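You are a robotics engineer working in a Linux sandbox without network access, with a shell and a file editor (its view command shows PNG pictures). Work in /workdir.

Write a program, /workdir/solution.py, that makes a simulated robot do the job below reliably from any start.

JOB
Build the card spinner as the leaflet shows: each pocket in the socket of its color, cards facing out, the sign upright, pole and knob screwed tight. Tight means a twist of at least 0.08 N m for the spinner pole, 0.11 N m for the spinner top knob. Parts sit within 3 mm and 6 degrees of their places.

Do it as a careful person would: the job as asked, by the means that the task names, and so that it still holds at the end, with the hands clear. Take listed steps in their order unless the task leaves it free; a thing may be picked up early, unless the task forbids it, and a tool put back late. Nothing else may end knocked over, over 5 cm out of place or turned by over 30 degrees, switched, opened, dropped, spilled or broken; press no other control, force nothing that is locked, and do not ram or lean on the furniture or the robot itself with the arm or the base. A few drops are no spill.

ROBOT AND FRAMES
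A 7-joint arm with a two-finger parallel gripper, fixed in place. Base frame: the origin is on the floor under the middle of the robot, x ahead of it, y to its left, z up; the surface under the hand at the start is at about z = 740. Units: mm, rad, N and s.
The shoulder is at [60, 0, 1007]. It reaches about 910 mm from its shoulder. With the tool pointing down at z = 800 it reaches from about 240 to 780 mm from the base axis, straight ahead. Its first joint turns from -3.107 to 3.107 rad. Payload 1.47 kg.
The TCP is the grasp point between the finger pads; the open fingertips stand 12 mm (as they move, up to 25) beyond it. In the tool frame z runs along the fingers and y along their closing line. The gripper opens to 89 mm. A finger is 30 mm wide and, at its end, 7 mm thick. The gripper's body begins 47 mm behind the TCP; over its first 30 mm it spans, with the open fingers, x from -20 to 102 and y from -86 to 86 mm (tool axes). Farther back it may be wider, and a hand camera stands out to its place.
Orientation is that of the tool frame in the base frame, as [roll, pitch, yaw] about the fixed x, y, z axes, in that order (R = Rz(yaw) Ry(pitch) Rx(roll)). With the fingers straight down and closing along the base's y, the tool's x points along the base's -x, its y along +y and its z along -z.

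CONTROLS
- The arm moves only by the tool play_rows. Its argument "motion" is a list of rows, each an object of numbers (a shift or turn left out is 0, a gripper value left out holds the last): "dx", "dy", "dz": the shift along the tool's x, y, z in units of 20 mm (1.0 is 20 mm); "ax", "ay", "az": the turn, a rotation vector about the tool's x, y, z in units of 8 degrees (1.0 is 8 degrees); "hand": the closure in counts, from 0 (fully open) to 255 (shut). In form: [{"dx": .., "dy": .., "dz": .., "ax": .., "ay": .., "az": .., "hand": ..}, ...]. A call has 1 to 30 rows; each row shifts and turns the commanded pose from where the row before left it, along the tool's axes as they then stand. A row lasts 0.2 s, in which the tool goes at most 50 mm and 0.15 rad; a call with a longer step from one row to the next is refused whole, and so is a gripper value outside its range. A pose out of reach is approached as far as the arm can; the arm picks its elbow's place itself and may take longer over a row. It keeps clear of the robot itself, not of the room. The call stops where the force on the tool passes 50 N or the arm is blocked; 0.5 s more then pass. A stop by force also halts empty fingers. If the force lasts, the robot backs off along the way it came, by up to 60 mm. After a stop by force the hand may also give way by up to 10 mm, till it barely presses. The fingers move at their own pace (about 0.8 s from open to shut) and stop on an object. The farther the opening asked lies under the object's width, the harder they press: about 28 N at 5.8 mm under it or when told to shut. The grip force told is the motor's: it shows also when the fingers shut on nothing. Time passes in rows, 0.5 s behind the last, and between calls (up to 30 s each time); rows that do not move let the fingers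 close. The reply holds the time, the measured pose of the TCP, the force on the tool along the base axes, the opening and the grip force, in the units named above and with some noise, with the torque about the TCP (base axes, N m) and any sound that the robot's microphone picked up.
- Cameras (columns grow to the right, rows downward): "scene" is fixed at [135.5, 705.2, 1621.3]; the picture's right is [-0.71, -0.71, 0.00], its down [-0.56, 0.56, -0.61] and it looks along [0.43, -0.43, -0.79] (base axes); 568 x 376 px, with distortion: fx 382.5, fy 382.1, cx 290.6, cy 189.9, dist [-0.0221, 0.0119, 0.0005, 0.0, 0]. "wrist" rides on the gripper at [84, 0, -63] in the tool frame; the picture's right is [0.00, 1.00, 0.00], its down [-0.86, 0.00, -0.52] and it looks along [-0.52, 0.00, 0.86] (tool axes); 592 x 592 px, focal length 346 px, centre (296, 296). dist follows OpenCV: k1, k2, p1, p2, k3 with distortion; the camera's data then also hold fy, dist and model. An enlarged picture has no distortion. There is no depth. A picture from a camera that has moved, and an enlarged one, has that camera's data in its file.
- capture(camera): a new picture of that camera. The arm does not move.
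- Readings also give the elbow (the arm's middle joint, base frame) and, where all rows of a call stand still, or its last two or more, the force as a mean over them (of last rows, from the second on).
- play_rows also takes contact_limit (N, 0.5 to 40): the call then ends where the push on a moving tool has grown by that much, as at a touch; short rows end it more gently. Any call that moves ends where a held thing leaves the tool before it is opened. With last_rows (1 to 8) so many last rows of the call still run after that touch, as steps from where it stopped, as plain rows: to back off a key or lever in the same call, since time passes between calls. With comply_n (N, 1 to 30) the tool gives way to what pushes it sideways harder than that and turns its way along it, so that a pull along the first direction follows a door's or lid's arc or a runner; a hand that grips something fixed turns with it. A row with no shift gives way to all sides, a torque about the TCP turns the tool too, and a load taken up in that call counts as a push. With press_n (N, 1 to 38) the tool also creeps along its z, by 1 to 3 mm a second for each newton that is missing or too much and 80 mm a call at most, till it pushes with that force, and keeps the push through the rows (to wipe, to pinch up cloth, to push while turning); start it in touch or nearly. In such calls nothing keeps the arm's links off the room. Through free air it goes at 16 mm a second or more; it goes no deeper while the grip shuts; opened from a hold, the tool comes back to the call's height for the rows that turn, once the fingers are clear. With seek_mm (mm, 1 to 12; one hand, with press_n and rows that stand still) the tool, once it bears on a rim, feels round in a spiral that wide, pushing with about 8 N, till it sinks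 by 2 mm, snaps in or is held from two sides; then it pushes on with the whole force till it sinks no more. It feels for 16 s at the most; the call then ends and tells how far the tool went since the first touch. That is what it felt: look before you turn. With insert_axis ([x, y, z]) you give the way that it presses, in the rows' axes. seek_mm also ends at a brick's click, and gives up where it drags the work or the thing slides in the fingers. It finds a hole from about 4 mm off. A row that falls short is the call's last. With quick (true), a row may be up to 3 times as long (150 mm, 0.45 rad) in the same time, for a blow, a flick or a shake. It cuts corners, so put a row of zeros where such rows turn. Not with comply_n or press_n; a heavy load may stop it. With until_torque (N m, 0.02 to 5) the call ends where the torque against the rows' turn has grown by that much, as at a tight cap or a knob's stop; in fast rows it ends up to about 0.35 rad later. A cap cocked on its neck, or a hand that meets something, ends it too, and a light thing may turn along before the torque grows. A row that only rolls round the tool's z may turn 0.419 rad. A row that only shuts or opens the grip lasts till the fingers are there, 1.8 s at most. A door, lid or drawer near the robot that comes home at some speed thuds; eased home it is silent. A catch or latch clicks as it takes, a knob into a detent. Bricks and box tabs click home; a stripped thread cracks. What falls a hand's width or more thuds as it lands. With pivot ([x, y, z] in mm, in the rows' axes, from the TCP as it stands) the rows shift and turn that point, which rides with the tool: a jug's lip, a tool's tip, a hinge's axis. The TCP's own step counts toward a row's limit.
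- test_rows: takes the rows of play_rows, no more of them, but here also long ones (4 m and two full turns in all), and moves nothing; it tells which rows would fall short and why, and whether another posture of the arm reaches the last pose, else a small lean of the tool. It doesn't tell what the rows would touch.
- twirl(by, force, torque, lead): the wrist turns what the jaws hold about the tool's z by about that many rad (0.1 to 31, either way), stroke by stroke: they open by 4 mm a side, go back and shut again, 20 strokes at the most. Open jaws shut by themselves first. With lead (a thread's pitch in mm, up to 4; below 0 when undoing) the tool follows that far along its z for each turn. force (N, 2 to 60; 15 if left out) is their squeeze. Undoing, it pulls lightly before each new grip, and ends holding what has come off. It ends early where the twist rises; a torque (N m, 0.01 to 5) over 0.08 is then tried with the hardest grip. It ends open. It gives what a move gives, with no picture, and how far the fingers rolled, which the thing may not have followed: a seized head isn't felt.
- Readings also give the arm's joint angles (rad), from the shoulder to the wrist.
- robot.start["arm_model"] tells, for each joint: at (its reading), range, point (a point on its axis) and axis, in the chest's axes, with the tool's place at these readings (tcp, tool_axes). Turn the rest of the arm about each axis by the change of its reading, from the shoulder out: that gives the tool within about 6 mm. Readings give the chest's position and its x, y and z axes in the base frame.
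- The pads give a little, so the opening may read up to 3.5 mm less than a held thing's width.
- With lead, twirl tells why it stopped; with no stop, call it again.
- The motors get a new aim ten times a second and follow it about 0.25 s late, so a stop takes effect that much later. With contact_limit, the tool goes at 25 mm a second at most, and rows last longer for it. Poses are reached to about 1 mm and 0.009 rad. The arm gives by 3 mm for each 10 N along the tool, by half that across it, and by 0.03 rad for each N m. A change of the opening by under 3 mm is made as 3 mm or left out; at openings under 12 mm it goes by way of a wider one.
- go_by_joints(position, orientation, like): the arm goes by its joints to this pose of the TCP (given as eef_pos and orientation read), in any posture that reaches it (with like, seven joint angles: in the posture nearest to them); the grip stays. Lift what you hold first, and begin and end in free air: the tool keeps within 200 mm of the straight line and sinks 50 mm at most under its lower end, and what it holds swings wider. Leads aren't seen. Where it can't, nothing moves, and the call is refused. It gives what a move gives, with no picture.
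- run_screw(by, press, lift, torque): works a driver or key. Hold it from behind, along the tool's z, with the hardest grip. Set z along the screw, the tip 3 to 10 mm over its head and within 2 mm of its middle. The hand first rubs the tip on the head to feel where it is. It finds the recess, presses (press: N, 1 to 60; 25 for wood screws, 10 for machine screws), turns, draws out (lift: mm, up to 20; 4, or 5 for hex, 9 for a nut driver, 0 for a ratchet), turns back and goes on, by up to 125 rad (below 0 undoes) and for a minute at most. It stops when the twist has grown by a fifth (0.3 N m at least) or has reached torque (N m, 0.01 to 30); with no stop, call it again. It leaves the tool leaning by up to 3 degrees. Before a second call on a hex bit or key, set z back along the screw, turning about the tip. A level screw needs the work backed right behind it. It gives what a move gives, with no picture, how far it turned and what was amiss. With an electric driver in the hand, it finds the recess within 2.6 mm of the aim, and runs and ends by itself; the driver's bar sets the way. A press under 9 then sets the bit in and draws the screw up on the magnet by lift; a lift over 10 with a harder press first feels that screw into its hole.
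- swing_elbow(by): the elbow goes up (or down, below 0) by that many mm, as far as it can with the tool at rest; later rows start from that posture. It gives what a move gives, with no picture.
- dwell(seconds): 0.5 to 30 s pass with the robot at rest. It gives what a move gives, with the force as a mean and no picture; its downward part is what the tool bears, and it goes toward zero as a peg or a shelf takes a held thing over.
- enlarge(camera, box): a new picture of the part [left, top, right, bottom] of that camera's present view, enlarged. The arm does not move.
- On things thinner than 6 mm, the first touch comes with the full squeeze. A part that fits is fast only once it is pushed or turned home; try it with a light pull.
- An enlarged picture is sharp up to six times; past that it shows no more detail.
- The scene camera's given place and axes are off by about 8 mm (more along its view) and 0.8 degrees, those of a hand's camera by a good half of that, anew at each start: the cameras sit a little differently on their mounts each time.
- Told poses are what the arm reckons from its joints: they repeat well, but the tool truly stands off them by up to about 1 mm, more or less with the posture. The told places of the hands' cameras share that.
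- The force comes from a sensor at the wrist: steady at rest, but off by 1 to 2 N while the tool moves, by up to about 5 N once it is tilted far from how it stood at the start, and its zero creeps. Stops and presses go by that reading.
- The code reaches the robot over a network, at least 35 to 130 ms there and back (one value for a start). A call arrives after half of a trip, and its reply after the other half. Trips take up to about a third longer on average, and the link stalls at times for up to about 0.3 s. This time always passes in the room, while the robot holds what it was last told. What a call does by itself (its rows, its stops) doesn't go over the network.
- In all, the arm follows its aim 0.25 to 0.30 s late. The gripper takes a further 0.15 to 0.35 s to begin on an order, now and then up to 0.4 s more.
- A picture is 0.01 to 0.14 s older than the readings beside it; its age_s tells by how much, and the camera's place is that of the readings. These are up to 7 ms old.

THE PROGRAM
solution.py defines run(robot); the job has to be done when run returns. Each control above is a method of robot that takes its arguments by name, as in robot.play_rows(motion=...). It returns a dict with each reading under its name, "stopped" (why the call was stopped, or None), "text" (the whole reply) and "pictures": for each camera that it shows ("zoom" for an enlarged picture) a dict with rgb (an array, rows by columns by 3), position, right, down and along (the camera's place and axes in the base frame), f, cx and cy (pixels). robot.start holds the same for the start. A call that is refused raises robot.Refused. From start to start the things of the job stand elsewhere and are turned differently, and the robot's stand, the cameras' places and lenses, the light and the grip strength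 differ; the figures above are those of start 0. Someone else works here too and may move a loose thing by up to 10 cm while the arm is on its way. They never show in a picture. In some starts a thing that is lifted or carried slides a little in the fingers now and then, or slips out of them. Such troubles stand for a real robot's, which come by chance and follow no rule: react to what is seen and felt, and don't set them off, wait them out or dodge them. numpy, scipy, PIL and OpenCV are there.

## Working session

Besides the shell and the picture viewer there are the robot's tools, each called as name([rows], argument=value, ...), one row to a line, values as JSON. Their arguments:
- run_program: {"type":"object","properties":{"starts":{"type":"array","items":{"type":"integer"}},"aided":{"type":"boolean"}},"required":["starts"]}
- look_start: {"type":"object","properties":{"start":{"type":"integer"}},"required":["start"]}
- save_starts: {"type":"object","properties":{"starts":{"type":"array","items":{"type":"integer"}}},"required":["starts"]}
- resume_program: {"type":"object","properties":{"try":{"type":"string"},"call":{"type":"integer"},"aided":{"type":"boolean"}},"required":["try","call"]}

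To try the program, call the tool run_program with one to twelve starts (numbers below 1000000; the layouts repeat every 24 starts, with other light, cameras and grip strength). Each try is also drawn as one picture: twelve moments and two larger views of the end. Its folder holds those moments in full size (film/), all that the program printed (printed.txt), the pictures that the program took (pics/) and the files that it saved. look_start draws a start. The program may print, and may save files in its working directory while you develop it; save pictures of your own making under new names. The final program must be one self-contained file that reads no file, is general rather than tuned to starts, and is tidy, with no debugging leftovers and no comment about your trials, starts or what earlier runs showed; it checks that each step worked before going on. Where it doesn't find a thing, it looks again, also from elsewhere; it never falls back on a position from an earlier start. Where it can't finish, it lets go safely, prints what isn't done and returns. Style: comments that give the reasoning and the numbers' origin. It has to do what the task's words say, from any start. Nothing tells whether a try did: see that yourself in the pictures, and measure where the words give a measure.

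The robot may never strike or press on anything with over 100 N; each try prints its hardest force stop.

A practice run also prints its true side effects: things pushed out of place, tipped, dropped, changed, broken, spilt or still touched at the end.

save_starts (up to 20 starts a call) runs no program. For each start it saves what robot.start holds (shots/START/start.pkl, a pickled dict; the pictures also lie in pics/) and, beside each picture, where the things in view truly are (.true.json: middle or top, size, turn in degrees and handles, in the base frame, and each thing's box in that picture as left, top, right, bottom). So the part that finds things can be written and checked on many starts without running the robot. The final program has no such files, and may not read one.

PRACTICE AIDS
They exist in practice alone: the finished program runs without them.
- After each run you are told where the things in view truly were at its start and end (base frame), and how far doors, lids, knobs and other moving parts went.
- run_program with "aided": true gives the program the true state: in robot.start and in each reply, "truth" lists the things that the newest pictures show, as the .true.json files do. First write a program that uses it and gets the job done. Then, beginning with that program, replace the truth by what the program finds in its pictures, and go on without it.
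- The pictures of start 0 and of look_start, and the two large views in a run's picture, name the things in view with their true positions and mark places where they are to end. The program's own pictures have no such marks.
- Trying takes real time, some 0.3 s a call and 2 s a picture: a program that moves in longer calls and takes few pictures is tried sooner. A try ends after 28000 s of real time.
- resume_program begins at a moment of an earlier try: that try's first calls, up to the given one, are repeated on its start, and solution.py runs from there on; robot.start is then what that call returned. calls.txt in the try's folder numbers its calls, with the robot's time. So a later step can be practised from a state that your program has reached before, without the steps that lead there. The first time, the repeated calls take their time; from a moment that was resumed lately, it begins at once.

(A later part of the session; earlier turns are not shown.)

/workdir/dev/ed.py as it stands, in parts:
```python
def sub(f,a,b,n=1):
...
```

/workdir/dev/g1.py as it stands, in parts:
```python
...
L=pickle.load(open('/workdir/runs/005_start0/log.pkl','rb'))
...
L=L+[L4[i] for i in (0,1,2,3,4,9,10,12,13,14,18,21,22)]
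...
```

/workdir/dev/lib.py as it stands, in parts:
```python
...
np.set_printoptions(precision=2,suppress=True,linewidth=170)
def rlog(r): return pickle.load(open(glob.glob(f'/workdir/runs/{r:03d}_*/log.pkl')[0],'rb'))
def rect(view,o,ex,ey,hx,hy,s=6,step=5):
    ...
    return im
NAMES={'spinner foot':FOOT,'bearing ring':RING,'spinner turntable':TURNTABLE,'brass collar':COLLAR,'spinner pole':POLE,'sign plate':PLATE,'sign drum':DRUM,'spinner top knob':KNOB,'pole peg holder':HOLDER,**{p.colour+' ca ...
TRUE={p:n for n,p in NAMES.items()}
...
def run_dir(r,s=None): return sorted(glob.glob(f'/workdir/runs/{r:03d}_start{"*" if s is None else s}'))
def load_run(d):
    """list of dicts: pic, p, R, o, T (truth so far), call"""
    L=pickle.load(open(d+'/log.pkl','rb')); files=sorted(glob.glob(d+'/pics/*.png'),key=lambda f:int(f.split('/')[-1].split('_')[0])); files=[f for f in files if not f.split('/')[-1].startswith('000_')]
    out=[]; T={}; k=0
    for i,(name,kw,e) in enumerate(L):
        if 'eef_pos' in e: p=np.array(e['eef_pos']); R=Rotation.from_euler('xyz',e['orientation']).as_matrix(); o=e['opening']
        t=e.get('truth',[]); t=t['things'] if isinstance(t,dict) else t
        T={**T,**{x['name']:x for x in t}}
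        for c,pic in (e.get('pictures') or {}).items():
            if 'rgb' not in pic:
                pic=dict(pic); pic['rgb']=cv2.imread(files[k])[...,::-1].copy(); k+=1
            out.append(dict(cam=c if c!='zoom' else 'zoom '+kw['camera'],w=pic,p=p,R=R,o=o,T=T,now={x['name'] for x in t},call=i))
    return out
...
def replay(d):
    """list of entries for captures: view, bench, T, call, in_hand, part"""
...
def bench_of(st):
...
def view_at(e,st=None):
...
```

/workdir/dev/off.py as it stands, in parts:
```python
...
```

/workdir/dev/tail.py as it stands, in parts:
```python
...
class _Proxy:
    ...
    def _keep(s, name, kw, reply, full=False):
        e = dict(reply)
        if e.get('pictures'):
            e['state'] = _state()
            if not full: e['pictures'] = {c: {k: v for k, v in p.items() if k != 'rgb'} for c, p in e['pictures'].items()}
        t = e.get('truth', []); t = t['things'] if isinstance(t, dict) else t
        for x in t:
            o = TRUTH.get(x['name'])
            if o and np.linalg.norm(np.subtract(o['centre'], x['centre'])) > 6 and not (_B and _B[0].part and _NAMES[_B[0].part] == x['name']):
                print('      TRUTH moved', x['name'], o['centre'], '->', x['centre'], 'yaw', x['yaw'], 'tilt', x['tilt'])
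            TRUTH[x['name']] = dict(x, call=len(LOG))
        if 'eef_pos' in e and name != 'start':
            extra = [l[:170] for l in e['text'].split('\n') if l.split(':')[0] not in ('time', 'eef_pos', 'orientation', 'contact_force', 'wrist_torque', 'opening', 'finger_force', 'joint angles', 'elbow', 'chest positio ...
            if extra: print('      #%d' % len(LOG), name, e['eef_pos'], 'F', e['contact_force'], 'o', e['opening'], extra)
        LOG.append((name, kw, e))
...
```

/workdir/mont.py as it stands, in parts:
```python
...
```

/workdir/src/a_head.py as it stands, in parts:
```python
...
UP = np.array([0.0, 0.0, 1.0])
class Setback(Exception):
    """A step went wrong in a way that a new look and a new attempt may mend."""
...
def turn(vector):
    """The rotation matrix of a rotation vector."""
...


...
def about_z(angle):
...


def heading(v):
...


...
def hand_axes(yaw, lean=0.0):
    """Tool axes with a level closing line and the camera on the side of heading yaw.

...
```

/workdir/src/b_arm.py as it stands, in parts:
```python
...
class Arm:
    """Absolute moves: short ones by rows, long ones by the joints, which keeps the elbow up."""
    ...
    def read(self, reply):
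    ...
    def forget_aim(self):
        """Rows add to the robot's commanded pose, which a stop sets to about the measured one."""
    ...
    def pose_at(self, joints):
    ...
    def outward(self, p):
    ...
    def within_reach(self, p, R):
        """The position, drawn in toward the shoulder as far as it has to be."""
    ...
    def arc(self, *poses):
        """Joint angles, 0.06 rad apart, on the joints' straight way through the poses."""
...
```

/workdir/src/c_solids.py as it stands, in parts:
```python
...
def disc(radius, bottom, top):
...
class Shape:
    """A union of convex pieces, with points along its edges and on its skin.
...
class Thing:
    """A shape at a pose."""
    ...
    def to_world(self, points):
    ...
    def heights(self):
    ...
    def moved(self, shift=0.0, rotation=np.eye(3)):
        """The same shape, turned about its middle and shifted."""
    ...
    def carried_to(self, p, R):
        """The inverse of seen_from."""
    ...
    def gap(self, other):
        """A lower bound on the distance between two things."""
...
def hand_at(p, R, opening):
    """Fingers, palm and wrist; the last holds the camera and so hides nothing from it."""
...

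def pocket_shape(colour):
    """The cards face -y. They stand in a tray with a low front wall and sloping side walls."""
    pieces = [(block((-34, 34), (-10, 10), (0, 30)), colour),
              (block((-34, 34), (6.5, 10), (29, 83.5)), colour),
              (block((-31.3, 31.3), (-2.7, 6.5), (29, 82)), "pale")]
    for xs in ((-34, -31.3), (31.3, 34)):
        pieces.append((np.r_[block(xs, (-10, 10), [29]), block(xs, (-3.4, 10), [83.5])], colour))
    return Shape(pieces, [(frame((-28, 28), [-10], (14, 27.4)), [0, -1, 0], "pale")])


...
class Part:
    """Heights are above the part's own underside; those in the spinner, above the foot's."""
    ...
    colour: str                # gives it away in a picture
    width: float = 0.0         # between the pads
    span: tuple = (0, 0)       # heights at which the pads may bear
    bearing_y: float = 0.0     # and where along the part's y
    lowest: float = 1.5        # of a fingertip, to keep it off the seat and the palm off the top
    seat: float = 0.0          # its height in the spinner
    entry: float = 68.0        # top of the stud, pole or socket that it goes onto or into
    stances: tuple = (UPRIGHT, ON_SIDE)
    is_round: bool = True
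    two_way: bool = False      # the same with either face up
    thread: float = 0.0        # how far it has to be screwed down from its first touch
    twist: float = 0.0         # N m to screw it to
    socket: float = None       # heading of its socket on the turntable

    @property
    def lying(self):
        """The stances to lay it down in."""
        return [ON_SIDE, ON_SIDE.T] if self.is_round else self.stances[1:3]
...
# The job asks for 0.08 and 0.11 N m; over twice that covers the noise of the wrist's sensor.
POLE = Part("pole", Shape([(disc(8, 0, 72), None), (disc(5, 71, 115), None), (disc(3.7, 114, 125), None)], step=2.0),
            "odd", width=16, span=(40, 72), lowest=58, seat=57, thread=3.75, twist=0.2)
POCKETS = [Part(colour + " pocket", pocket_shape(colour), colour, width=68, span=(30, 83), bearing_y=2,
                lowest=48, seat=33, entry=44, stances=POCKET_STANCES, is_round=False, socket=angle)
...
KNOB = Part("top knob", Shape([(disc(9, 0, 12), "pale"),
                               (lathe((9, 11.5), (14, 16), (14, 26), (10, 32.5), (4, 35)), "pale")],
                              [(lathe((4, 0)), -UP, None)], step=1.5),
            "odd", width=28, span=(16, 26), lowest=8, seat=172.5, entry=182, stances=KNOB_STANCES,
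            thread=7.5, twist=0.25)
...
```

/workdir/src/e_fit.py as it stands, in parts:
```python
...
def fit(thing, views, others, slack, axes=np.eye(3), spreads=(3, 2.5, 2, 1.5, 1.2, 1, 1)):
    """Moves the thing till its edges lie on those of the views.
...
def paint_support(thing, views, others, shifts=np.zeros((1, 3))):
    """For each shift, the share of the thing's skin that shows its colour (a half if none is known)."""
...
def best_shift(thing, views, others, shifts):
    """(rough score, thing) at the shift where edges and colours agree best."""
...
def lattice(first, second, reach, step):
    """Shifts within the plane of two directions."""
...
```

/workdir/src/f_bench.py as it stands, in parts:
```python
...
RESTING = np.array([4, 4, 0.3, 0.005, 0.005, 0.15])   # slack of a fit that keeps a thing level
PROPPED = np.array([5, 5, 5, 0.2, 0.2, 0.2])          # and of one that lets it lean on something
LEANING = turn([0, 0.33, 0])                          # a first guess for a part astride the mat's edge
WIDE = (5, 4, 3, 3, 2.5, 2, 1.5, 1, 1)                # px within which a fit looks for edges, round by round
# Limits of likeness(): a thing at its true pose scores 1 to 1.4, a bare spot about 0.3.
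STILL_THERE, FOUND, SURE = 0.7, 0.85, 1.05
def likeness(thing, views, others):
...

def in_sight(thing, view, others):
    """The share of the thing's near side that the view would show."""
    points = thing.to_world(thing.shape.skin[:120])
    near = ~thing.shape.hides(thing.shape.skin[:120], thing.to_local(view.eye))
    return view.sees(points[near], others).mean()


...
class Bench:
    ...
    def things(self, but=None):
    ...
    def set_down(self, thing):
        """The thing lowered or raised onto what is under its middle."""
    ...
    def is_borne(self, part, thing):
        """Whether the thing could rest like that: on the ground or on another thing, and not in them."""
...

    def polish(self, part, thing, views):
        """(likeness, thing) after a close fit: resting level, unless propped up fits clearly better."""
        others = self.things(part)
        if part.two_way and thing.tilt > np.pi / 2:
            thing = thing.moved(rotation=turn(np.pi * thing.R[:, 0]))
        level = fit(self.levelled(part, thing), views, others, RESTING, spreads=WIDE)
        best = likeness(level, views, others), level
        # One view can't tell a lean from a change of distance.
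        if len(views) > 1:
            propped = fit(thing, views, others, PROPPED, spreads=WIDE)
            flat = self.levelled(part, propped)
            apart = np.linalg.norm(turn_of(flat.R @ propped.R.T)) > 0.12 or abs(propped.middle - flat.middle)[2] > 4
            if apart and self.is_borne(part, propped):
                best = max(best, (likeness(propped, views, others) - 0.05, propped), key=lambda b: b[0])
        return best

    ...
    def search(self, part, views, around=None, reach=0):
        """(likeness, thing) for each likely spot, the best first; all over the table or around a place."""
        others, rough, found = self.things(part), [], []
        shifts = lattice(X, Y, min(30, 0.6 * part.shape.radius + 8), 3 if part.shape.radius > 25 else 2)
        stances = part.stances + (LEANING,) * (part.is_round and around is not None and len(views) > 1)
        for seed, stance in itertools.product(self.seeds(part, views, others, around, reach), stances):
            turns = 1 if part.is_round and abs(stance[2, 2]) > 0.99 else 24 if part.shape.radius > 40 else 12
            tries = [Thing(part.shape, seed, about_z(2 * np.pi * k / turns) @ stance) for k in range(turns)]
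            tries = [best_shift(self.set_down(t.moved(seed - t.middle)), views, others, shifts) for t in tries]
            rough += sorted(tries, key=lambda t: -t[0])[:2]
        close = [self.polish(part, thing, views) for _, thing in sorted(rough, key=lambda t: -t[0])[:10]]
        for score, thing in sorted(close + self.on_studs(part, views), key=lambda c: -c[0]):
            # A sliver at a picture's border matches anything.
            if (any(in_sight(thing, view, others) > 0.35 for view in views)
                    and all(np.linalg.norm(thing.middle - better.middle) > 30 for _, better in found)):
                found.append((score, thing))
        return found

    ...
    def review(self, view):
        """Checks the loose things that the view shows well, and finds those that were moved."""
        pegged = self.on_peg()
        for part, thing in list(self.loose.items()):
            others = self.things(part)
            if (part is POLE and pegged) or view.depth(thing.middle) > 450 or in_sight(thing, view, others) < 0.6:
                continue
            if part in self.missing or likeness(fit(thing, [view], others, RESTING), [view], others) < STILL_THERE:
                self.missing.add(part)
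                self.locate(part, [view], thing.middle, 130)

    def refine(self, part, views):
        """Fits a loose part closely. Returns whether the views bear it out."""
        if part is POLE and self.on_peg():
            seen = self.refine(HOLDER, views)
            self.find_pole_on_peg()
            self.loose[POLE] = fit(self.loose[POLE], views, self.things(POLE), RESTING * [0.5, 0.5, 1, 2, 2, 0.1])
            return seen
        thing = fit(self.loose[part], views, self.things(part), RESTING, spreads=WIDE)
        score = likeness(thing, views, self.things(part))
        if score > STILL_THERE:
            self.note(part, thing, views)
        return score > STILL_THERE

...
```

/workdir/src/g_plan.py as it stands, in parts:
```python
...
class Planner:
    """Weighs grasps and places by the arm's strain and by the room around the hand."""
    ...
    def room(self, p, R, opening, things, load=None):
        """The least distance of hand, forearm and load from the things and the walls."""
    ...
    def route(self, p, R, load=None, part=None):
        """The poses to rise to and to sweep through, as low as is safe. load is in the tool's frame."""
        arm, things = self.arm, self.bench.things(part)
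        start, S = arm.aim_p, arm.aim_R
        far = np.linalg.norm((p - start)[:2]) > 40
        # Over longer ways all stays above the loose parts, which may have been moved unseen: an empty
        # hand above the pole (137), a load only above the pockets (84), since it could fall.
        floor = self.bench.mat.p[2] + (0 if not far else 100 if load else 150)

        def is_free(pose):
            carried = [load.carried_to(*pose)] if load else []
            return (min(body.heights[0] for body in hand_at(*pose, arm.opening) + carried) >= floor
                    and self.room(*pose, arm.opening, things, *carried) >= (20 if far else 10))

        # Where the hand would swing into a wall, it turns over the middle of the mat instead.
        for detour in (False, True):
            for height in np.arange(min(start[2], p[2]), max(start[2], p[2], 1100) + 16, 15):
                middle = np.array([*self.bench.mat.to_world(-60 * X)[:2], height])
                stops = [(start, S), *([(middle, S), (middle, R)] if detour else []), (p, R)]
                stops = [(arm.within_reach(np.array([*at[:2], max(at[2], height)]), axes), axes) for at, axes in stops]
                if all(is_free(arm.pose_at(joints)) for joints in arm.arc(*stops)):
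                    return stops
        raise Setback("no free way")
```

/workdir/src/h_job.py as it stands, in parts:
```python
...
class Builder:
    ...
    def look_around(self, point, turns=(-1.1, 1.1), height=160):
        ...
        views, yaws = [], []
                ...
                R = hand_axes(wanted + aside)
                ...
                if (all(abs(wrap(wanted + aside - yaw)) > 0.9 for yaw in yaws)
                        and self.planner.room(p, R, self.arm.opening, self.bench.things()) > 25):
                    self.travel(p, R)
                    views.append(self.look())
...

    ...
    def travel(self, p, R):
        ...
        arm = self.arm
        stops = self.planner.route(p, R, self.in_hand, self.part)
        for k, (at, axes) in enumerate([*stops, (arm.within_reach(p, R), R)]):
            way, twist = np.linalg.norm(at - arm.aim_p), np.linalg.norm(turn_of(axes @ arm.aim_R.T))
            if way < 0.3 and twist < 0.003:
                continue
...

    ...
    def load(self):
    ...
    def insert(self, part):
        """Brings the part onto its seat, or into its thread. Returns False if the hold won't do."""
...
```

```bash
cd /workdir && cat > dev/q3.py <<'EOF'
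from lib import *
d=run_dir(16,131)[0]; L=pickle.load(open(d+'/log.pkl','rb'))
for i in range(294,316):
    n,k,e=L[i]
    if 'eef_pos' in e: print(i,n,np.array(e['eef_pos']).round(),np.array(e['orientation']).round(2),np.array(e['joint angles']).round(2))
    else: print(i,n)
R=replay(d); e=[e for e in R if e['call']<=309][-1]; b=bench_of(e['st']); print(b.mat.p,heading(b.mat.R[:,0]), b.spinner.p)
EOF
python3 dev/q3.py; sed -n 1,30p dev/g1.py
```

```text
294 go_by_joints [360. 211. 932.] [-3.14  0.   -0.36] [ 0.59 -0.31  0.02  2.46  0.01  0.99  0.97]
295 play_rows [361. 211. 918.] [ 3.14  0.   -0.36] [ 0.59 -0.28  0.02  2.48  0.01  0.95  0.97]
296 play_rows [361. 210. 918.] [ 3.14  0.   -0.36] [ 0.59 -0.28  0.02  2.48  0.01  0.94  0.97]
297 capture
298 play_rows [361. 211. 933.] [ 3.14  0.   -0.36] [ 0.58 -0.31  0.02  2.45  0.01  0.99  0.96]
299 go_by_joints [333. 245. 933.] [-3.14 -0.    0.74] [ 0.76 -0.31 -0.03  2.46 -0.01  0.99  0.  ]
300 go_by_joints [301. 277. 933.] [-3.14  0.    1.84] [ 0.88 -0.31 -0.03  2.46 -0.01  0.99 -0.97]
301 play_rows [301. 277. 918.] [-3.14  0.    1.83] [ 0.88 -0.28 -0.03  2.48 -0.01  0.94 -0.97]
302 play_rows [301. 277. 918.] [-3.14  0.    1.83] [ 0.88 -0.28 -0.03  2.48 -0.01  0.94 -0.97]
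303 capture
304 play_rows [301. 277. 939.] [-3.14  0.    1.83] [ 0.88 -0.31 -0.02  2.44 -0.01  1.01 -0.97]
305 go_by_joints [390.   8. 942.] [-3.14  0.   -0.47] [ 0.03 -0.45 -0.    2.55  0.    1.04  0.49]
306 go_by_joints [ 264. -213.  939.] [ 3.14  0.   -2.76] [-0.79 -0.59 -0.02  2.65 -0.01  1.08  1.96]
307 play_rows [ 264. -213.  909.] [ 3.14 -0.   -2.76] [-0.79 -0.55 -0.02  2.72 -0.01  0.97  1.96]
308 play_rows [ 265. -212.  909.] [ 3.14 -0.   -2.76] [-0.79 -0.55 -0.02  2.72 -0.01  0.97  1.96]
309 capture
310 play_rows [ 264. -213.  939.] [ 3.14 -0.   -2.76] [-0.79 -0.59 -0.01  2.66 -0.01  1.08  1.96]
311 play_rows [ 353. -143.  986.] [-2.91 -0.14 -1.41] [-0.34 -0.74 -0.11  2.69 -0.07  0.93  0.99]
312 go_by_joints [ 404.  -39. 1043.] [-3.14 -0.54 -0.04] [-0.13 -0.9  -0.    2.74  0.07  0.77 -0.14]
313 play_rows [ 404.  -39. 1043.] [ 3.14 -0.54 -0.04] [-0.13 -0.9  -0.    2.74  0.07  0.77 -0.14]
314 capture
315 go_by_joints [ 401.  212. 1043.] [ 3.14 -0.54  0.22] [ 0.62 -0.62  0.02  2.57 -0.3   0.72  0.6 ]
[520.51 220.56 749.72] 0.012918600825290918 [646.43 246.53 749.72]
from grid0 import *
np.set_printoptions(precision=3,suppress=True,linewidth=150)
L=pickle.load(open('/workdir/runs/005_start0/log.pkl','rb'))
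L4=pickle.load(open('/workdir/runs/004_start0/log.pkl','rb'))
L=L+[L4[i] for i in (0,1,2,3,4,9,10,12,13,14,18,21,22)]
G=[gridpose(l['w']) for l in L]
a0=G[0]['a']
def res(x,idx):
    out=[]
    for i in idx:
        l,g=L[i],G[i]; w=l['w']; M=axes(w)
        C=w['position']+M@x[:3]; M=M@Rot.from_rotvec(x[3:6]).as_matrix()
        P,k=plane(g['uv'],w,C,M,748.7+x[9],w['f']*(1+x[12])); a=a0+x[8]
        N=np.array([[np.cos(a),np.sin(a)],[-np.sin(a),np.cos(a)]])
        fam=g['fam'] if abs(np.sin(g['a']-a0))<.5 else 1-g['fam']
        p=(25+x[10:12])[fam]
        c=((P-G[0]['o']-x[6:8])*N[fam]).sum(1); out.append((c+p/2)%p-p/2)
    return out
x=np.array([-1,-1,-3,0.004,.005,-.004,-7,1.9,.007,0,-1.2,-1.2,0])
best=None
for ox in range(-12,12,3):
  for oy in range(-12,12,3):
    x[6:8]=ox,oy; c=np.abs(np.concatenate(res(x,range(8)))).mean()
    if best is None or c<best[0]: best=c,ox,oy
x[6:8]=best[1:]
for idx in (range(8),range(14),range(len(L))):
    for sc in (3,.5): x=least_squares(lambda x:np.concatenate(res(x,idx)),x,loss='cauchy',f_scale=sc,x_scale='jac').x
    print(x[:3],np.degrees(x[3:6]),x[6:]);print([np.round([r[G[i]['fam']==0].mean(),r[G[i]['fam']==1].mean(),r.std()],2).tolist() for i,r in zip(idx,res(x,idx))])
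```

```bash
cd /workdir && cat > dev/q3.py <<'EOF'
from lib import *
d=run_dir(16,131)[0]; L=pickle.load(open(d+'/log.pkl','rb'))
R=replay(d); e=[e for e in R if e['call']<=309][-1]; b=bench_of(e['st'])
class Rb: start=L[0][2]
arm=Arm(Rb); arm.read(L[308][2]); arm.forget_aim(); pl=Planner(arm,b)
point=np.array([311,-165,749.]); 
wanted=arm.outward(point)+1.1
for aside, rise in itertools.product((0, 0.5, -0.5, 1, -1), range(160, 310, 20)):
    R_ = hand_axes(wanted + aside); p = arm.within_reach(point + 50 * R_[:, 0] + rise * UP, R_)
    if pl.room(p,R_,arm.opening,b.things())>25: break
print(aside,rise,p,arm.opening)
for detour in (0,1):
  for height in (950,1100):
    middle = np.array([*b.mat.to_world(-60 * X)[:2], height]); S=arm.aim_R
    stops = [(arm.aim_p, S), *([(middle, S), (middle, R_)] if detour else []), (p, R_)]
    stops = [(arm.within_reach(np.array([*at[:2], max(at[2], height)]), axes), axes) for at, axes in stops]
    A=arm.arc(*stops); print(detour,height,np.array([pl.room(*arm.pose_at(j),arm.opening,b.things()) for j in A[::4]]).round(), A[::8,6].round(1))
EOF
python3 dev/q3.py
```

```text
0 160 [ 354.43 -140.22  909.  ] 16.0
0 950 [ 41.  23.  11.   6.   9.  14.  22.  38.  61.  90. 104. 107. 104.] [ 2.   1.5  1.   0.5  0.  -0.4 -0.9]
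0 1100 [ 41.  23.  11.   6.   9.  14.  22.  38.  61.  89. 104. 108. 110.] [ 2.   1.5  1.   0.5  0.  -0.4 -0.9]
1 950 [ 41.  24.  16.  19.  33.  46.  70. 105. 104.  94.  87.  82.  80.  82.  76.  71.  69.  72.  78.  88. 102. 109. 109. 109. 109. 109. 109. 109. 109. 109. 109. 109. 109.
 109. 109.  70.  81.  88. 103.] [ 2.   1.5  1.   0.5  0.  -0.4 -0.9 -1.4 -1.9 -2.4 -2.8 -2.8 -2.3 -1.8 -1.4 -0.9 -0.4 -0.  -0.5 -1. ]
1 1100 [ 41.  24.  16.  19.  33.  46.  70. 105. 148. 174. 190. 207. 224. 225. 221. 218. 217. 218. 221. 226. 231. 230. 230. 230. 230. 230. 230. 230. 230. 230. 230. 230. 230.
 230. 230. 217. 223. 176. 111.] [ 2.   1.5  1.   0.5  0.  -0.4 -0.9 -1.4 -1.9 -2.4 -2.8 -2.8 -2.3 -1.8 -1.4 -0.9 -0.4 -0.  -0.5 -1. ]
```

```bash
cd /workdir && grep -H -A3 "slipped" runs/01[0-5]_*/out.txt runs/00*/out.txt 2>/dev/null | grep -v "^--" | cut -c1-190 | sed 's#runs/##; s#/out.txt##' | head -80; cat dev/slides.py
```

```text
012_start69:turntable: it slipped out of the fingers
012_start69-== turntable #138 t203 cpu 33
012_start69-  search turntable 3 views ['1.33', '0.31', '0.25'] err [ 0.1 -1.1  0.2] tilt 0/0 yaw 127.0/127 #154 t223
012_start69-  search turntable 2 views ['1.32'] err [ 0.4 -1.1 -0.1] tilt 0/0 yaw 126.6/127 #164 t239
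013_start48:turntable: it slipped out of the fingers
013_start48-== turntable #175 t237 cpu 35
013_start48-  search turntable 3 views ['1.26', '0.32', '0.31'] err [-1.  -1.1  0.4] tilt 0/0 yaw -6.8/-6 #195 t261
013_start48-  search turntable 2 views ['1.26'] err [-1.3 -0.9 -0.2] tilt 0/0 yaw -6.0/-6 #205 t276
013_start50:green pocket: it slipped out of the fingers
013_start50-== green pocket #307 t500 cpu 49
013_start50-  search green pocket 3 views ['1.30', '0.81'] err [-0.6 -0.6 -0.2] tilt 0/0 yaw -44.2/-44 #324 t523
013_start50-  search green pocket 2 views ['1.21', '0.55', '0.55'] err [-0.3 -0.  -0.2] tilt 0/0 yaw -44.0/-44 #334 t541
013_start69:yellow pocket: it slipped out of the fingers
013_start69-== yellow pocket #1526 t1874 cpu 116
013_start69-  search yellow pocket 3 views ['1.13', '0.81'] err [ 1.  -1.   0.9] tilt 90/96 yaw -147.3/-147 #1546 t1902
013_start69-  search yellow pocket 2 views ['1.04', '0.69'] err [ 1.3 -0.4  0.9] tilt 90/96 yaw -148.8/-147 #1556 t1918
013_start69:yellow pocket: it slipped out of the fingers
013_start69-Not done: yellow pocket, green pocket, blue pocket, red pocket, sign plate, sign drum, top knob
014_start74:red pocket: it slipped out of the fingers
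014_start74-== red pocket #286 t463 cpu 54
014_start74-  search red pocket 3 views ['1.27', '0.68'] err [-0.2 -1.5 -0.3] tilt 0/0 yaw -43.5/-44 #297 t476
014_start74-  search red pocket 2 views ['1.23', '0.71', '0.60'] err [-0.2 -1.2 -0.2] tilt 0/0 yaw -44.0/-44 #305 t489
014_start74:red pocket: it slipped out of the fingers
014_start74-== red pocket #324 t515 cpu 60
014_start74-  search red pocket 3 views ['1.27', '0.67', '0.50'] err [ 0.2 -0.8 -0.3] tilt 0/0 yaw -42.7/-43 #335 t528
014_start74-  search red pocket 2 views ['1.23', '0.68'] err [ 0.2 -0.6 -0.2] tilt 0/0 yaw -43.2/-43 #343 t539
014_start93:top knob: it slipped out of the fingers
014_start93-      TRUTH moved red card pocket [873.0, 170.0, 785.0] -> [856.0, 180.0, 758.0] yaw 179.0 tilt 89
014_start93-      TRUTH moved yellow card pocket [848.0, 263.0, 782.0] -> [851.0, 306.0, 753.0] yaw -113.0 tilt 88
014_start93-== top knob #524 t790 cpu 75
015_start101:yellow pocket: it slipped out of the fingers
015_start101-== yellow pocket #204 t406 cpu 49
015_start101-  search yellow pocket 3 views ['1.25', '0.61', '0.41'] err [ 0.1 -0.1 -0.3] tilt 0/0 yaw -91.6/-92 #214 t418
015_start101-  search yellow pocket 2 views ['1.25', '0.65', '0.18'] err [ 0.3  0.1 -0.2] tilt 0/0 yaw -91.5/-92 #222 t432
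015_start101:yellow pocket: it slipped out of the fingers
015_start101-== yellow pocket #242 t461 cpu 56
015_start101-  search yellow pocket 3 views ['1.24', '0.61', '0.39'] err [ 0.2  0.4 -0.3] tilt 0/0 yaw -91.2/-91 #252 t474
015_start101-  search yellow pocket 2 views ['1.24', '0.66', '0.18'] err [ 0.2  0.5 -0.2] tilt 0/0 yaw -91.2/-91 #260 t486
015_start101:sign drum: it slipped out of the fingers
015_start101-== sign drum #468 t748 cpu 88
015_start101-  search sign drum 3 views ['1.31', '0.17'] err [ 0.5  0.1 -0.1] tilt 0/0 #478 t760
015_start101-  search sign drum 2 views ['1.33', '0.25'] err [ 0.7  0.3 -0.1] tilt 0/0 #486 t770
015_start104:pole: it slipped out of the fingers
015_start104-== pole #148 t201 cpu 47
015_start104-  search pole 3 views ['0.96', '0.81', '0.74'] err [-85.  531.6 -67. ] tilt 90/0 #157 t210
015_start104-  search pole 2 views ['0.68', '0.59', '0.54'] err [-85.  492.2 -67. ] tilt 90/0 #167 t221
015_start117:foot: it slipped out of the fingers
015_start117-== foot #54 t96 cpu 24
015_start117-  search foot 3 views ['1.28', '0.37', '0.26'] err [ 0.7 -0.8  0.1] tilt 0/0 #64 t105
015_start117-  search foot 2 views ['1.25'] err [-0.  -0.8  0.1] tilt 0/0 #72 t115
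015_start99:turntable: it slipped out of the fingers
015_start99-== turntable #114 t166 cpu 38
015_start99-  search turntable 3 views ['1.34', '0.34', '0.30'] err [0.3 0.1 0.3] tilt 0/0 yaw 62.7/63 #124 t180
015_start99-  search turntable 2 views ['1.33', '0.17'] err [ 0.5 -0.6  0. ] tilt 0/0 yaw 62.6/63 #134 t192
from lib import *
for d in sum([run_dir(int(r)) for r in sys.argv[1].split(',')],[]):
    L=pickle.load(open(d+'/log.pkl','rb')); last=None; n=0; secs=0
    for i,(name,kw,e) in enumerate(L):
        if 'eef_pos' not in e: continue
        p=np.array(e['eef_pos']); R=Rotation.from_euler('xyz',e['orientation']).as_matrix()
        t=e.get('truth',[]); t=t['things'] if isinstance(t,dict) else t
        if 'left the tool' in e['text']: print(d[-7:],i,'SLIP',last and last[0],'z',p[2],'t',e['time'],'held since',since,name)
        c=[x for x in t if x['name'] in NAMES and abs(NAMES[x['name']].width-1-e['opening'])<4 and e['finger_force']>10 and np.linalg.norm(x['centre']-p)<(75 if 'pocket' in x['name'] or 'pole' in x['name'] else 45)]
        if not c: last=None; continue
        x=min(c,key=lambda x:np.linalg.norm(x['centre']-p)); loc=(x['centre']-p)@R
        if last and last[0]==x['name']:
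            dl=loc-last[1]
            if np.linalg.norm(dl)>2.2: print(d[-7:],i,x['name'],'tool',dl.round(1),'world',(R@dl).round(1),'tilt',last[2],'->',x['tilt'],'moved',(p-last[3]).round(),'dt %.1f'%(e['time']-since),list(kw)[1:])
        else: since=e['time']
        last=(x['name'],loc,x['tilt'],p)
```

```bash
cd /workdir && cat dev/ed.py && python3 - <<'EOF'
import sys; sys.path.insert(0,'dev')
from ed import *
sub('src/c_solids.py','''POLE = Part("pole", Shape([(disc(8, 0, 72), None), (disc(5, 71, 115), None), (disc(3.7, 114, 125), None)], step=2.0),
            "odd", width=16, span=(40, 72), lowest=58, seat=57, thread=3.75, twist=0.2)
''','''POLE = Part("pole", pole_shape(None), "odd", width=16, span=(40, 72), lowest=58, seat=57, thread=3.75, twist=0.2,
            leanings=(turn([0, 1.3, 0]), turn([0, np.pi - 1.3, 0])))
POLE_ON_MAT = pole_shape("odd")
''')
sub('src/c_solids.py','''def pocket_shape(colour):''','''def pole_shape(colour):
    return Shape([(disc(8, 0, 72), colour), (disc(5, 71, 115), colour), (disc(3.7, 114, 125), colour)], step=2.0)


def pocket_shape(colour):''')
sub('src/c_solids.py','''    is_round: bool = True
''','''    leanings: tuple = (turn([0, 0.33, 0]),)  # first guesses for when it is propped on an edge
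    is_round: bool = True
''')
sub('src/f_bench.py','''LEANING = turn([0, 0.33, 0])                          # a first guess for a part astride the mat's edge
''','')
sub('src/f_bench.py','''def in_sight(''','''def sheen(pole, views, others):
    """Steel has no colour of its own, but it stands out from the mat and, unlike the mat's rim, it ends.

    This is about 0.55 for the pole and under 0.3 elsewhere.
    """
    shifts = np.outer([0, -110, 110], pole.R[:, 2])
    within, *beyond = paint_support(Thing(POLE_ON_MAT, pole.p, pole.R), views, others, shifts)
    return within - max(beyond)


def in_sight(''')
sub('src/f_bench.py','''    def polish(self''','''    def rate(self, part, thing, views):
        others, lies = self.things(part), part is POLE and thing.tilt > 1
        return likeness(thing, views, others) + (0.6 * (sheen(thing, views, others) - 0.25) if lies else 0)

    def polish(self''')
sub('src/f_bench.py','best = likeness(level, views, others), level','best = self.rate(part, level, views), level')
sub('src/f_bench.py','(likeness(propped, views, others) - 0.05, propped)','(self.rate(part, propped, views) - 0.05, propped)')
sub('src/f_bench.py','''        stances = part.stances + (LEANING,) * (part.is_round and around is not None and len(views) > 1)
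''','''        stances = part.stances + part.leanings * (part.is_round and around is not None and len(views) > 1)
        shape = POLE_ON_MAT if part is POLE else part.shape
''')
sub('src/f_bench.py','tries = [Thing(part.shape, seed, about_z','tries = [Thing(shape, seed, about_z')
sub('src/f_bench.py','''        close = [self.polish(part, thing, views) for _, thing in sorted(rough, key=lambda t: -t[0])[:10]]
''','''        rough = [Thing(part.shape, t.p, t.R) for _, t in sorted(rough, key=lambda t: -t[0])[:10]]
        close = [self.polish(part, thing, views) for thing in rough]
''')
sub('src/f_bench.py','if part in self.missing or likeness(fit(thing, [view], others, RESTING), [view], others) < STILL_THERE:','if part in self.missing or self.rate(part, fit(thing, [view], others, RESTING), [view]) < STILL_THERE:')
sub('src/f_bench.py','        score = likeness(thing, views, self.things(part))\n','        score = self.rate(part, thing, views)\n')
sub('src/g_plan.py','''        def is_free(pose):
            carried = [load.carried_to(*pose)] if load else []
            return (min(body.heights[0] for body in hand_at(*pose, arm.opening) + carried) >= floor
                    and self.room(*pose, arm.opening, things, *carried) >= (20 if far else 10))
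''','''        def is_free(pose, margin):
            carried = [load.carried_to(*pose)] if load else []
            return (min(body.heights[0] for body in hand_at(*pose, arm.opening) + carried) >= floor
                    and self.room(*pose, arm.opening, things, *carried) >= margin)
''')
sub('src/g_plan.py','''        for detour in (False, True):
''','''        for margin, detour in itertools.product((20 if far else 10, 8), (False, True)):
''')
sub('src/g_plan.py','''is_free(arm.pose_at(joints)) for joints in arm.arc(*stops)):
                    return stops
        raise Setback("no free way")''','''is_free(arm.pose_at(joints), margin) for joints in arm.arc(*stops)):
                    return stops
        return None''')
sub('src/g_plan.py','as low as is safe. load is in','as low as is safe, or None. load is in')
sub('src/h_job.py','''        stops = self.planner.route(p, R, self.in_hand, self.part)
''','''        stops = self.planner.route(p, R, self.in_hand, self.part)
        if not stops:
            raise Setback("no way there is free")
''')
sub('src/h_job.py','''                        and self.planner.room(p, R, self.arm.opening, self.bench.things()) > 25):''','''                        and self.planner.room(p, R, self.arm.opening, self.bench.things()) > 25
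                        and self.planner.route(p, R)):''')
EOF
cat > dev/q2.py <<'EOF'
from lib import *
import time
for s,groups in ((141,('404:3','415:5','427:5','456:6','469:6')),(130,('293:3','303:5','315:5','269:6','282:6')),(131,('222:3','303:5','330:5'))):
    d=run_dir(16,s)[0]; R=replay(d)
    for g in groups:
        last,n=map(int,g.split(':')); E=[e for e in R if e['call']<=last]
        wide=[k for k in range(len(E)) if E[k]['R'][2,0]>0.4][-3:]
        E=[E[k] for k in wide]+(E[-(n-3):] if n>3 else [])
        b=bench_of(E[-1]['st']); b.loose.pop(POLE,None); vs=[view_at(e) for e in E]; c=np.array(E[-1]['T']['spinner pole']['centre']); oth=b.things()
        t0=time.time(); print(s,g,[('%.2f'%sc,(t.middle-c).round().tolist(),int(np.degrees(t.tilt))) for sc,t in b.search(POLE,vs)[:3]],'%.1fs'%(time.time()-t0))
        if n==5: t0=time.time(); print('    near',[('%.2f'%sc,(t.middle-c).round().tolist(),int(np.degrees(t.tilt))) for sc,t in b.search(POLE,vs,c,60)[:3]],'%.1fs'%(time.time()-t0))
EOF
python3 dev/q2.py
```

```text
def sub(f,a,b,n=1):
    f='/workdir/src/'+f; s=open(f).read(); assert s.count(a)>=1,(f,a); open(f,'w').write(s.replace(a,b,n))
def between(f,a,b,new):
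    f='/workdir/src/'+f; s=open(f).read(); i=s.index(a); j=s.index(b,i+1) if b else len(s); open(f,'w').write(s[:i]+new+s[j:])
141 404:3 [('0.87', [4.0, 2.0, 0.0], 89), ('0.81', [-45.0, 194.0, 0.0], 89), ('0.76', [-43.0, -293.0, -9.0], 90)] 2.5s
141 415:5 [('0.85', [0.0, -1.0, 0.0], 89), ('0.75', [-42.0, -297.0, -9.0], 89), ('0.69', [-41.0, -124.0, 0.0], 90)] 3.5s
    near [('0.85', [0.0, -1.0, 0.0], 89), ('0.58', [15.0, -39.0, 54.0], 18), ('0.54', [253.0, 109.0, 112.0], 0)] 1.5s
141 427:5 [('0.82', [3.0, 1.0, 0.0], 90), ('0.75', [-43.0, -293.0, -9.0], 89), ('0.70', [187.0, -280.0, 0.0], 89)] 3.2s
    near [('0.82', [3.0, 1.0, 0.0], 90), ('0.60', [17.0, 13.0, 53.0], 20), ('0.56', [27.0, -44.0, 55.0], 0)] 1.4s
141 456:6 [('0.81', [0.0, -1.0, 0.0], 90), ('0.63', [262.0, 24.0, 0.0], 90), ('0.62', [-45.0, -87.0, 0.0], 90)] 4.5s
141 469:6 [('0.77', [-44.0, 145.0, 0.0], 89), ('0.70', [1.0, -1.0, 0.0], 89), ('0.67', [179.0, -280.0, 0.0], 90)] 4.9s
130 293:3 [('0.90', [3.0, 0.0, -0.0], 89), ('0.84', [-100.0, -198.0, -9.0], 90), ('0.84', [-101.0, 238.0, -9.0], 90)] 2.8s
130 303:5 [('0.81', [-101.0, 242.0, -9.0], 90), ('0.78', [-99.0, 387.0, -9.0], 90), ('0.77', [371.0, 75.0, -9.0], 90)] 4.1s
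    near [('0.77', [2.0, 1.0, -0.0], 90), ('0.74', [-82.0, -21.0, -0.0], 90), ('0.59', [8.0, 24.0, 53.0], 20)] 3.1s
130 315:5 [('0.84', [-101.0, 238.0, -9.0], 90), ('0.81', [-101.0, 401.0, -9.0], 89), ('0.79', [366.0, -139.0, -9.0], 89)] 3.6s
    near [('0.83', [-83.0, -0.0, -0.0], 90), ('0.75', [-78.0, 37.0, 53.0], 18), ('0.71', [1.0, 1.0, -0.0], 89)] 3.8s
130 269:6 [('0.84', [366.0, -112.0, -9.0], 90), ('0.77', [-83.0, -192.0, -0.0], 90), ('0.75', [-102.0, 400.0, -9.0], 90)] 4.8s
130 282:6 [('0.80', [366.0, -140.0, -9.0], 90), ('0.77', [2.0, 1.0, -0.0], 90), ('0.72', [-99.0, -96.0, -9.0], 90)] 4.6s
131 222:3 [('0.77', [-66.0, -358.0, -24.0], 89), ('0.75', [-63.0, 37.0, -15.0], 90), ('0.69', [393.0, -31.0, -24.0], 89)] 2.7s
131 303:5 [('0.74', [-66.0, -386.0, -24.0], 89), ('0.71', [393.0, -32.0, -24.0], 90), ('0.70', [-4.0, 2.0, -15.0], 90)] 4.0s
    near [('0.70', [-4.0, 2.0, -15.0], 90), ('0.59', [269.0, 54.0, 96.0], 0), ('0.51', [36.0, -298.0, 51.0], 0)] 1.7s
131 330:5 [('0.75', [-66.0, -386.0, -24.0], 89), ('0.67', [393.0, -27.0, -24.0], 89), ('0.67', [-4.0, 2.0, -15.0], 90)] 3.9s
    near [('0.67', [-4.0, 2.0, -15.0], 90), ('0.64', [269.0, 55.0, 96.0], 0), ('0.52', [36.0, -298.0, 51.0], 0)] 1.7sTraceback (most recent call last):
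  File "<stdin>", line 3, in <module>
  File "/workdir/dev/ed.py", line 2, in sub
    f='/workdir/src/'+f; s=open(f).read(); assert s.count(a)>=1,(f,a); open(f,'w').write(s.replace(a,b,n))
                           ~~~~^^^
FileNotFoundError: [Errno 2] No such file or directory: '/workdir/src/src/c_solids.py'
```

```bash
cd /workdir && python3 - <<'EOF'
import sys; sys.path.insert(0,'dev')
from ed import *
sub('c_solids.py','''POLE = Part("pole", Shape([(disc(8, 0, 72), None), (disc(5, 71, 115), None), (disc(3.7, 114, 125), None)], step=2.0),
            "odd", width=16, span=(40, 72), lowest=58, seat=57, thread=3.75, twist=0.2)
''','''POLE = Part("pole", pole_shape(None), "odd", width=16, span=(40, 72), lowest=58, seat=57, thread=3.75, twist=0.2,
            leanings=(turn([0, 1.3, 0]), turn([0, np.pi - 1.3, 0])))
POLE_ON_MAT = pole_shape("odd")
''')
sub('c_solids.py','''def pocket_shape(colour):''','''def pole_shape(colour):
    return Shape([(disc(8, 0, 72), colour), (disc(5, 71, 115), colour), (disc(3.7, 114, 125), colour)], step=2.0)


def pocket_shape(colour):''')
sub('c_solids.py','''    is_round: bool = True
''','''    leanings: tuple = (turn([0, 0.33, 0]),)  # first guesses for when it is propped on an edge
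    is_round: bool = True
''')
sub('f_bench.py','''LEANING = turn([0, 0.33, 0])                          # a first guess for a part astride the mat's edge
''','')
sub('f_bench.py','''def in_sight(''','''def sheen(pole, views, others):
    """Steel has no colour of its own, but it stands out from the mat and, unlike the mat's rim, it ends.

    This is about 0.55 for the pole and under 0.3 elsewhere.
    """
    shifts = np.outer([0, -110, 110], pole.R[:, 2])
    within, *beyond = paint_support(Thing(POLE_ON_MAT, pole.p, pole.R), views, others, shifts)
    return within - max(beyond)


def in_sight(''')
sub('f_bench.py','''    def polish(self''','''    def rate(self, part, thing, views):
        others, lies = self.things(part), part is POLE and thing.tilt > 1
        return likeness(thing, views, others) + (0.6 * (sheen(thing, views, others) - 0.25) if lies else 0)

    def polish(self''')
sub('f_bench.py','best = likeness(level, views, others), level','best = self.rate(part, level, views), level')
sub('f_bench.py','(likeness(propped, views, others) - 0.05, propped)','(self.rate(part, propped, views) - 0.05, propped)')
sub('f_bench.py','''        stances = part.stances + (LEANING,) * (part.is_round and around is not None and len(views) > 1)
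''','''        stances = part.stances + part.leanings * (part.is_round and around is not None and len(views) > 1)
        shape = POLE_ON_MAT if part is POLE else part.shape
''')
sub('f_bench.py','tries = [Thing(part.shape, seed, about_z','tries = [Thing(shape, seed, about_z')
sub('f_bench.py','''        close = [self.polish(part, thing, views) for _, thing in sorted(rough, key=lambda t: -t[0])[:10]]
''','''        rough = [Thing(part.shape, t.p, t.R) for _, t in sorted(rough, key=lambda t: -t[0])[:10]]
        close = [self.polish(part, thing, views) for thing in rough]
''')
sub('f_bench.py','if part in self.missing or likeness(fit(thing, [view], others, RESTING), [view], others) < STILL_THERE:','if part in self.missing or self.rate(part, fit(thing, [view], others, RESTING), [view]) < STILL_THERE:')
sub('f_bench.py','        score = likeness(thing, views, self.things(part))\n','        score = self.rate(part, thing, views)\n')
sub('g_plan.py','''        def is_free(pose):
            carried = [load.carried_to(*pose)] if load else []
            return (min(body.heights[0] for body in hand_at(*pose, arm.opening) + carried) >= floor
                    and self.room(*pose, arm.opening, things, *carried) >= (20 if far else 10))
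''','''        def is_free(pose, margin):
            carried = [load.carried_to(*pose)] if load else []
            return (min(body.heights[0] for body in hand_at(*pose, arm.opening) + carried) >= floor
                    and self.room(*pose, arm.opening, things, *carried) >= margin)
''')
sub('g_plan.py','''        for detour in (False, True):
''','''        for margin, detour in itertools.product((20 if far else 10, 8), (False, True)):
''')
sub('g_plan.py','''is_free(arm.pose_at(joints)) for joints in arm.arc(*stops)):
                    return stops
        raise Setback("no free way")''','''is_free(arm.pose_at(joints), margin) for joints in arm.arc(*stops)):
                    return stops
        return None''')
sub('g_plan.py','as low as is safe. load is in','as low as is safe, or None. load is in')
sub('h_job.py','''        stops = self.planner.route(p, R, self.in_hand, self.part)
''','''        stops = self.planner.route(p, R, self.in_hand, self.part)
        if not stops:
            raise Setback("no way there is free")
''')
sub('h_job.py','''                        and self.planner.room(p, R, self.arm.opening, self.bench.things()) > 25):''','''                        and self.planner.room(p, R, self.arm.opening, self.bench.things()) > 25
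                        and self.planner.route(p, R)):''')
EOF
python3 dev/q2.py
```

```text
141 404:3 [('1.06', [4.0, 2.0, 0.0], 89), ('0.75', [182.0, 75.0, 0.0], 90), ('0.62', [243.0, 185.0, 0.0], 90)] 3.9s
141 415:5 [('0.97', [4.0, 2.0, 0.0], 90), ('0.62', [243.0, 185.0, 0.0], 90), ('0.60', [260.0, 19.0, 0.0], 89)] 5.3s
    near [('0.97', [4.0, 2.0, 0.0], 90), ('0.57', [21.0, -28.0, 55.0], 0), ('0.54', [253.0, 109.0, 112.0], 0)] 3.5s
141 427:5 [('0.90', [3.0, 1.0, 0.0], 90), ('0.63', [242.0, 185.0, 0.0], 90), ('0.58', [260.0, 19.0, 0.0], 89)] 5.0s
    near [('0.90', [3.0, 1.0, 0.0], 90), ('0.61', [25.0, -36.0, 55.0], 0), ('0.54', [253.0, 109.0, 112.0], 0)] 2.6s
141 456:6 [('1.00', [4.0, 1.0, 0.0], 90), ('0.62', [243.0, 185.0, 0.0], 90), ('0.61', [260.0, 19.0, 0.0], 90)] 6.2s
141 469:6 [('1.04', [4.0, 2.0, 0.0], 89), ('0.68', [-104.0, 142.0, -9.0], 90), ('0.67', [176.0, -280.0, 0.0], 90)] 6.3s
130 293:3 [('0.90', [-102.0, 398.0, -9.0], 89), ('0.86', [-100.0, -96.0, -9.0], 89), ('0.76', [-101.0, 238.0, -9.0], 90)] 3.7s
130 303:5 [('1.02', [2.0, 1.0, -0.0], 90), ('0.85', [-102.0, 380.0, -9.0], 90), ('0.75', [-101.0, 242.0, -9.0], 90)] 5.5s
    near [('1.08', [3.0, 1.0, -0.0], 90), ('0.59', [-94.0, -3.0, -0.0], 90), ('0.56', [114.0, 71.0, 112.0], 0)] 5.9s
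130 315:5 [('0.91', [1.0, 1.0, -0.0], 89), ('0.90', [-102.0, 398.0, -9.0], 89), ('0.79', [-101.0, 71.0, -9.0], 89)] 4.7s
    near [('1.00', [3.0, 1.0, -0.0], 90), ('0.61', [-94.0, -3.0, -0.0], 90), ('0.60', [114.0, 71.0, 111.0], 0)] 6.8s
130 269:6 [('0.96', [2.0, 1.0, -0.0], 89), ('0.86', [-102.0, 400.0, -9.0], 90), ('0.61', [-99.0, -108.0, -9.0], 90)] 5.9s
130 282:6 [('1.04', [2.0, 1.0, -0.0], 90), ('0.72', [-101.0, -187.0, -9.0], 90), ('0.65', [-100.0, 398.0, -9.0], 90)] 6.2s
131 222:3 [('0.81', [-3.0, -1.0, -15.0], 90), ('0.72', [-63.0, 37.0, -15.0], 90), ('0.71', [-67.0, -145.0, -24.0], 90)] 3.5s
131 303:5 [('0.79', [-4.0, -1.0, -15.0], 90), ('0.73', [-66.0, -218.0, -24.0], 89), ('0.65', [-66.0, -341.0, -24.0], 89)] 4.3s
    near [('0.81', [-1.0, -2.0, -15.0], 90), ('0.59', [269.0, 54.0, 96.0], 0), ('0.51', [36.0, -298.0, 51.0], 0)] 2.8s
131 330:5 [('0.82', [-4.0, 2.0, -15.0], 90), ('0.75', [-66.0, -218.0, -24.0], 89), ('0.64', [269.0, 55.0, 96.0], 0)] 4.5s
    near [('0.82', [-4.0, 2.0, -15.0], 90), ('0.64', [269.0, 55.0, 96.0], 0), ('0.52', [36.0, -298.0, 51.0], 0)] 2.9s
```

```bash
cd /workdir && cat > dev/q4.py <<'EOF'
from lib import *
d=run_dir(16,131)[0]; R=replay(d)
E=[e for e in R if e['call']<=303]
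wide=[k for k in range(len(E)) if E[k]['R'][2,0]>0.4][-3:]
E=[E[k] for k in wide]+E[-2:]
b=bench_of(E[-1]['st']); b.loose.pop(POLE,None); vs=[view_at(e) for e in E]; c=np.array(E[-1]['T']['spinner pole']['centre']); oth=b.things()
print(E[-1]['T']['spinner pole'],E[-1]['T']['spinner top knob'],b.loose[KNOB].middle)
seeds=b.seeds(POLE,vs,oth,c,60); print(seeds-c)
shifts=lattice(X,Y,30,3)
for seed in seeds:
  for st in POLE.stances+POLE.leanings:
    tries=[Thing(POLE_ON_MAT,seed,about_z(2*np.pi*k/24)@st) for k in range(24)]
    tries=[best_shift(b.set_down(t.moved(seed-t.middle)),vs,oth,shifts) for t in tries]
    s,t=max(tries,key=lambda t:t[0]); t=Thing(POLE.shape,t.p,t.R); pr=fit(t,vs,oth,PROPPED,spreads=WIDE)
    print('%.2f'%s,(t.middle-c).round(),int(np.degrees(t.tilt)),'propped %.2f'%b.rate(POLE,pr,vs),(pr.middle-c).round(),int(np.degrees(pr.tilt)),b.is_borne(POLE,pr),pr.heights,pr.gap(b.loose[KNOB]))
EOF
python3 dev/q4.py
```

```text
{'name': 'spinner pole', 'centre': [377.0, 192.0, 773.0], 'size': [16.0, 16.0, 125.0], 'yaw': -54.0, 'tilt': 74, 'foot_top_z': [746.0, 800.0]} {'name': 'spinner top knob', 'centre': [387.0, 219.0, 763.0], 'size': [28.0, 28.0, 35.0], 'yaw': -14.0, 'tilt': 89, 'foot_top_z': [745.0, 780.0]} [275.44 296.81 754.79]
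[[  4.78   6.77 -15.23]]
0.34 [ 14. -14.  39.] 0 propped 0.44 [ 12. -14.  39.] 1 True (np.float64(749.6254344197141), np.float64(874.8475757841629)) 92.0263360241999
0.86 [ -4.  -2. -15.] 90 propped 0.78 [ -4.  -1. -19.] 88 False (np.float64(744.5428831937837), np.float64(762.6127577776931)) 60.74864868558814
0.81 [-1. -2.  1.] 74 propped 0.84 [-1. -0.  1.] 74 True (np.float64(749.620610146532), np.float64(794.1370340781273)) 64.31956121986346
0.76 [ 2. -2. -3.] 105 propped 0.73 [ 1. -5. -3.] 107 True (np.float64(747.2156477037839), np.float64(796.6904050535113)) 68.3435057608801
```

```bash
cd /workdir && grep -n "knob" runs/016_start131/out.txt | cut -c1-200; for f in runs/016*/out.txt runs/015*/out.txt; do grep -m1 "search top knob" $f | cut -c1-120; done
```

```text
12:  search top knob 3 views ['1.04', '0.77'] err [-0.1 -0.4  0. ] tilt 90/90 #29 t38
32:  search top knob 1 views ['0.86', '0.72'] err [ 2.6 10.6 -0.1] tilt 73/90 #69 t111
46:  search top knob 1 views ['0.94', '0.68'] err [-1.6  3.2 -0.1] tilt 73/90 #106 t156
57:  search top knob 1 views ['0.89'] err [-0.2  1.   0.1] tilt 90/90 #153 t216
59:  search top knob 1 views ['0.85', '0.65', '0.62'] err [-108.6   77.8   -8.9] tilt 90/90 #156 t222
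109:Not done: pole, yellow pocket, green pocket, blue pocket, red pocket, sign plate, sign drum, top knob
  search top knob 3 views ['1.13', '0.77', '0.68'] err [-1.7  0.2  0.1] tilt 90/90 #29 t40
  search top knob 3 views ['1.12', '0.63'] err [-0.9 -0.2  0.1] tilt 90/90 #29 t38
  search top knob 3 views ['1.04', '0.77'] err [-0.1 -0.4  0. ] tilt 90/90 #29 t38
  search top knob 3 views ['1.11', '0.73'] err [-0.4 -1.   0.1] tilt 90/90 #29 t40
  search top knob 3 views ['1.06', '0.70', '0.70'] err [0.1 0.3 0. ] tilt 90/90 #29 t40
  search top knob 3 views ['1.02', '0.70'] err [0.1 0.  0.1] tilt 90/90 #29 t36
  search top knob 3 views ['0.96', '0.60'] err [-0.5 -0.3  0.1] tilt 90/90 #29 t38
  search top knob 3 views ['1.07', '0.67'] err [-0.5 -0.7  0. ] tilt 90/90 #29 t37
  search top knob 3 views ['1.18', '0.67'] err [-0.1 -0.8  0.1] tilt 90/90 #29 t40
  search top knob 3 views ['0.91', '0.48'] err [-1.1  0.2  0. ] tilt 90/90 #29 t38
  search top knob 3 views ['0.99', '0.75', '0.58'] err [ 0.8 -0.5  0.1] tilt 90/90 #29 t40
  search top knob 3 views ['1.11', '0.65', '0.44'] err [ 0.5 -0.6  0.1] tilt 90/90 #29 t38
```

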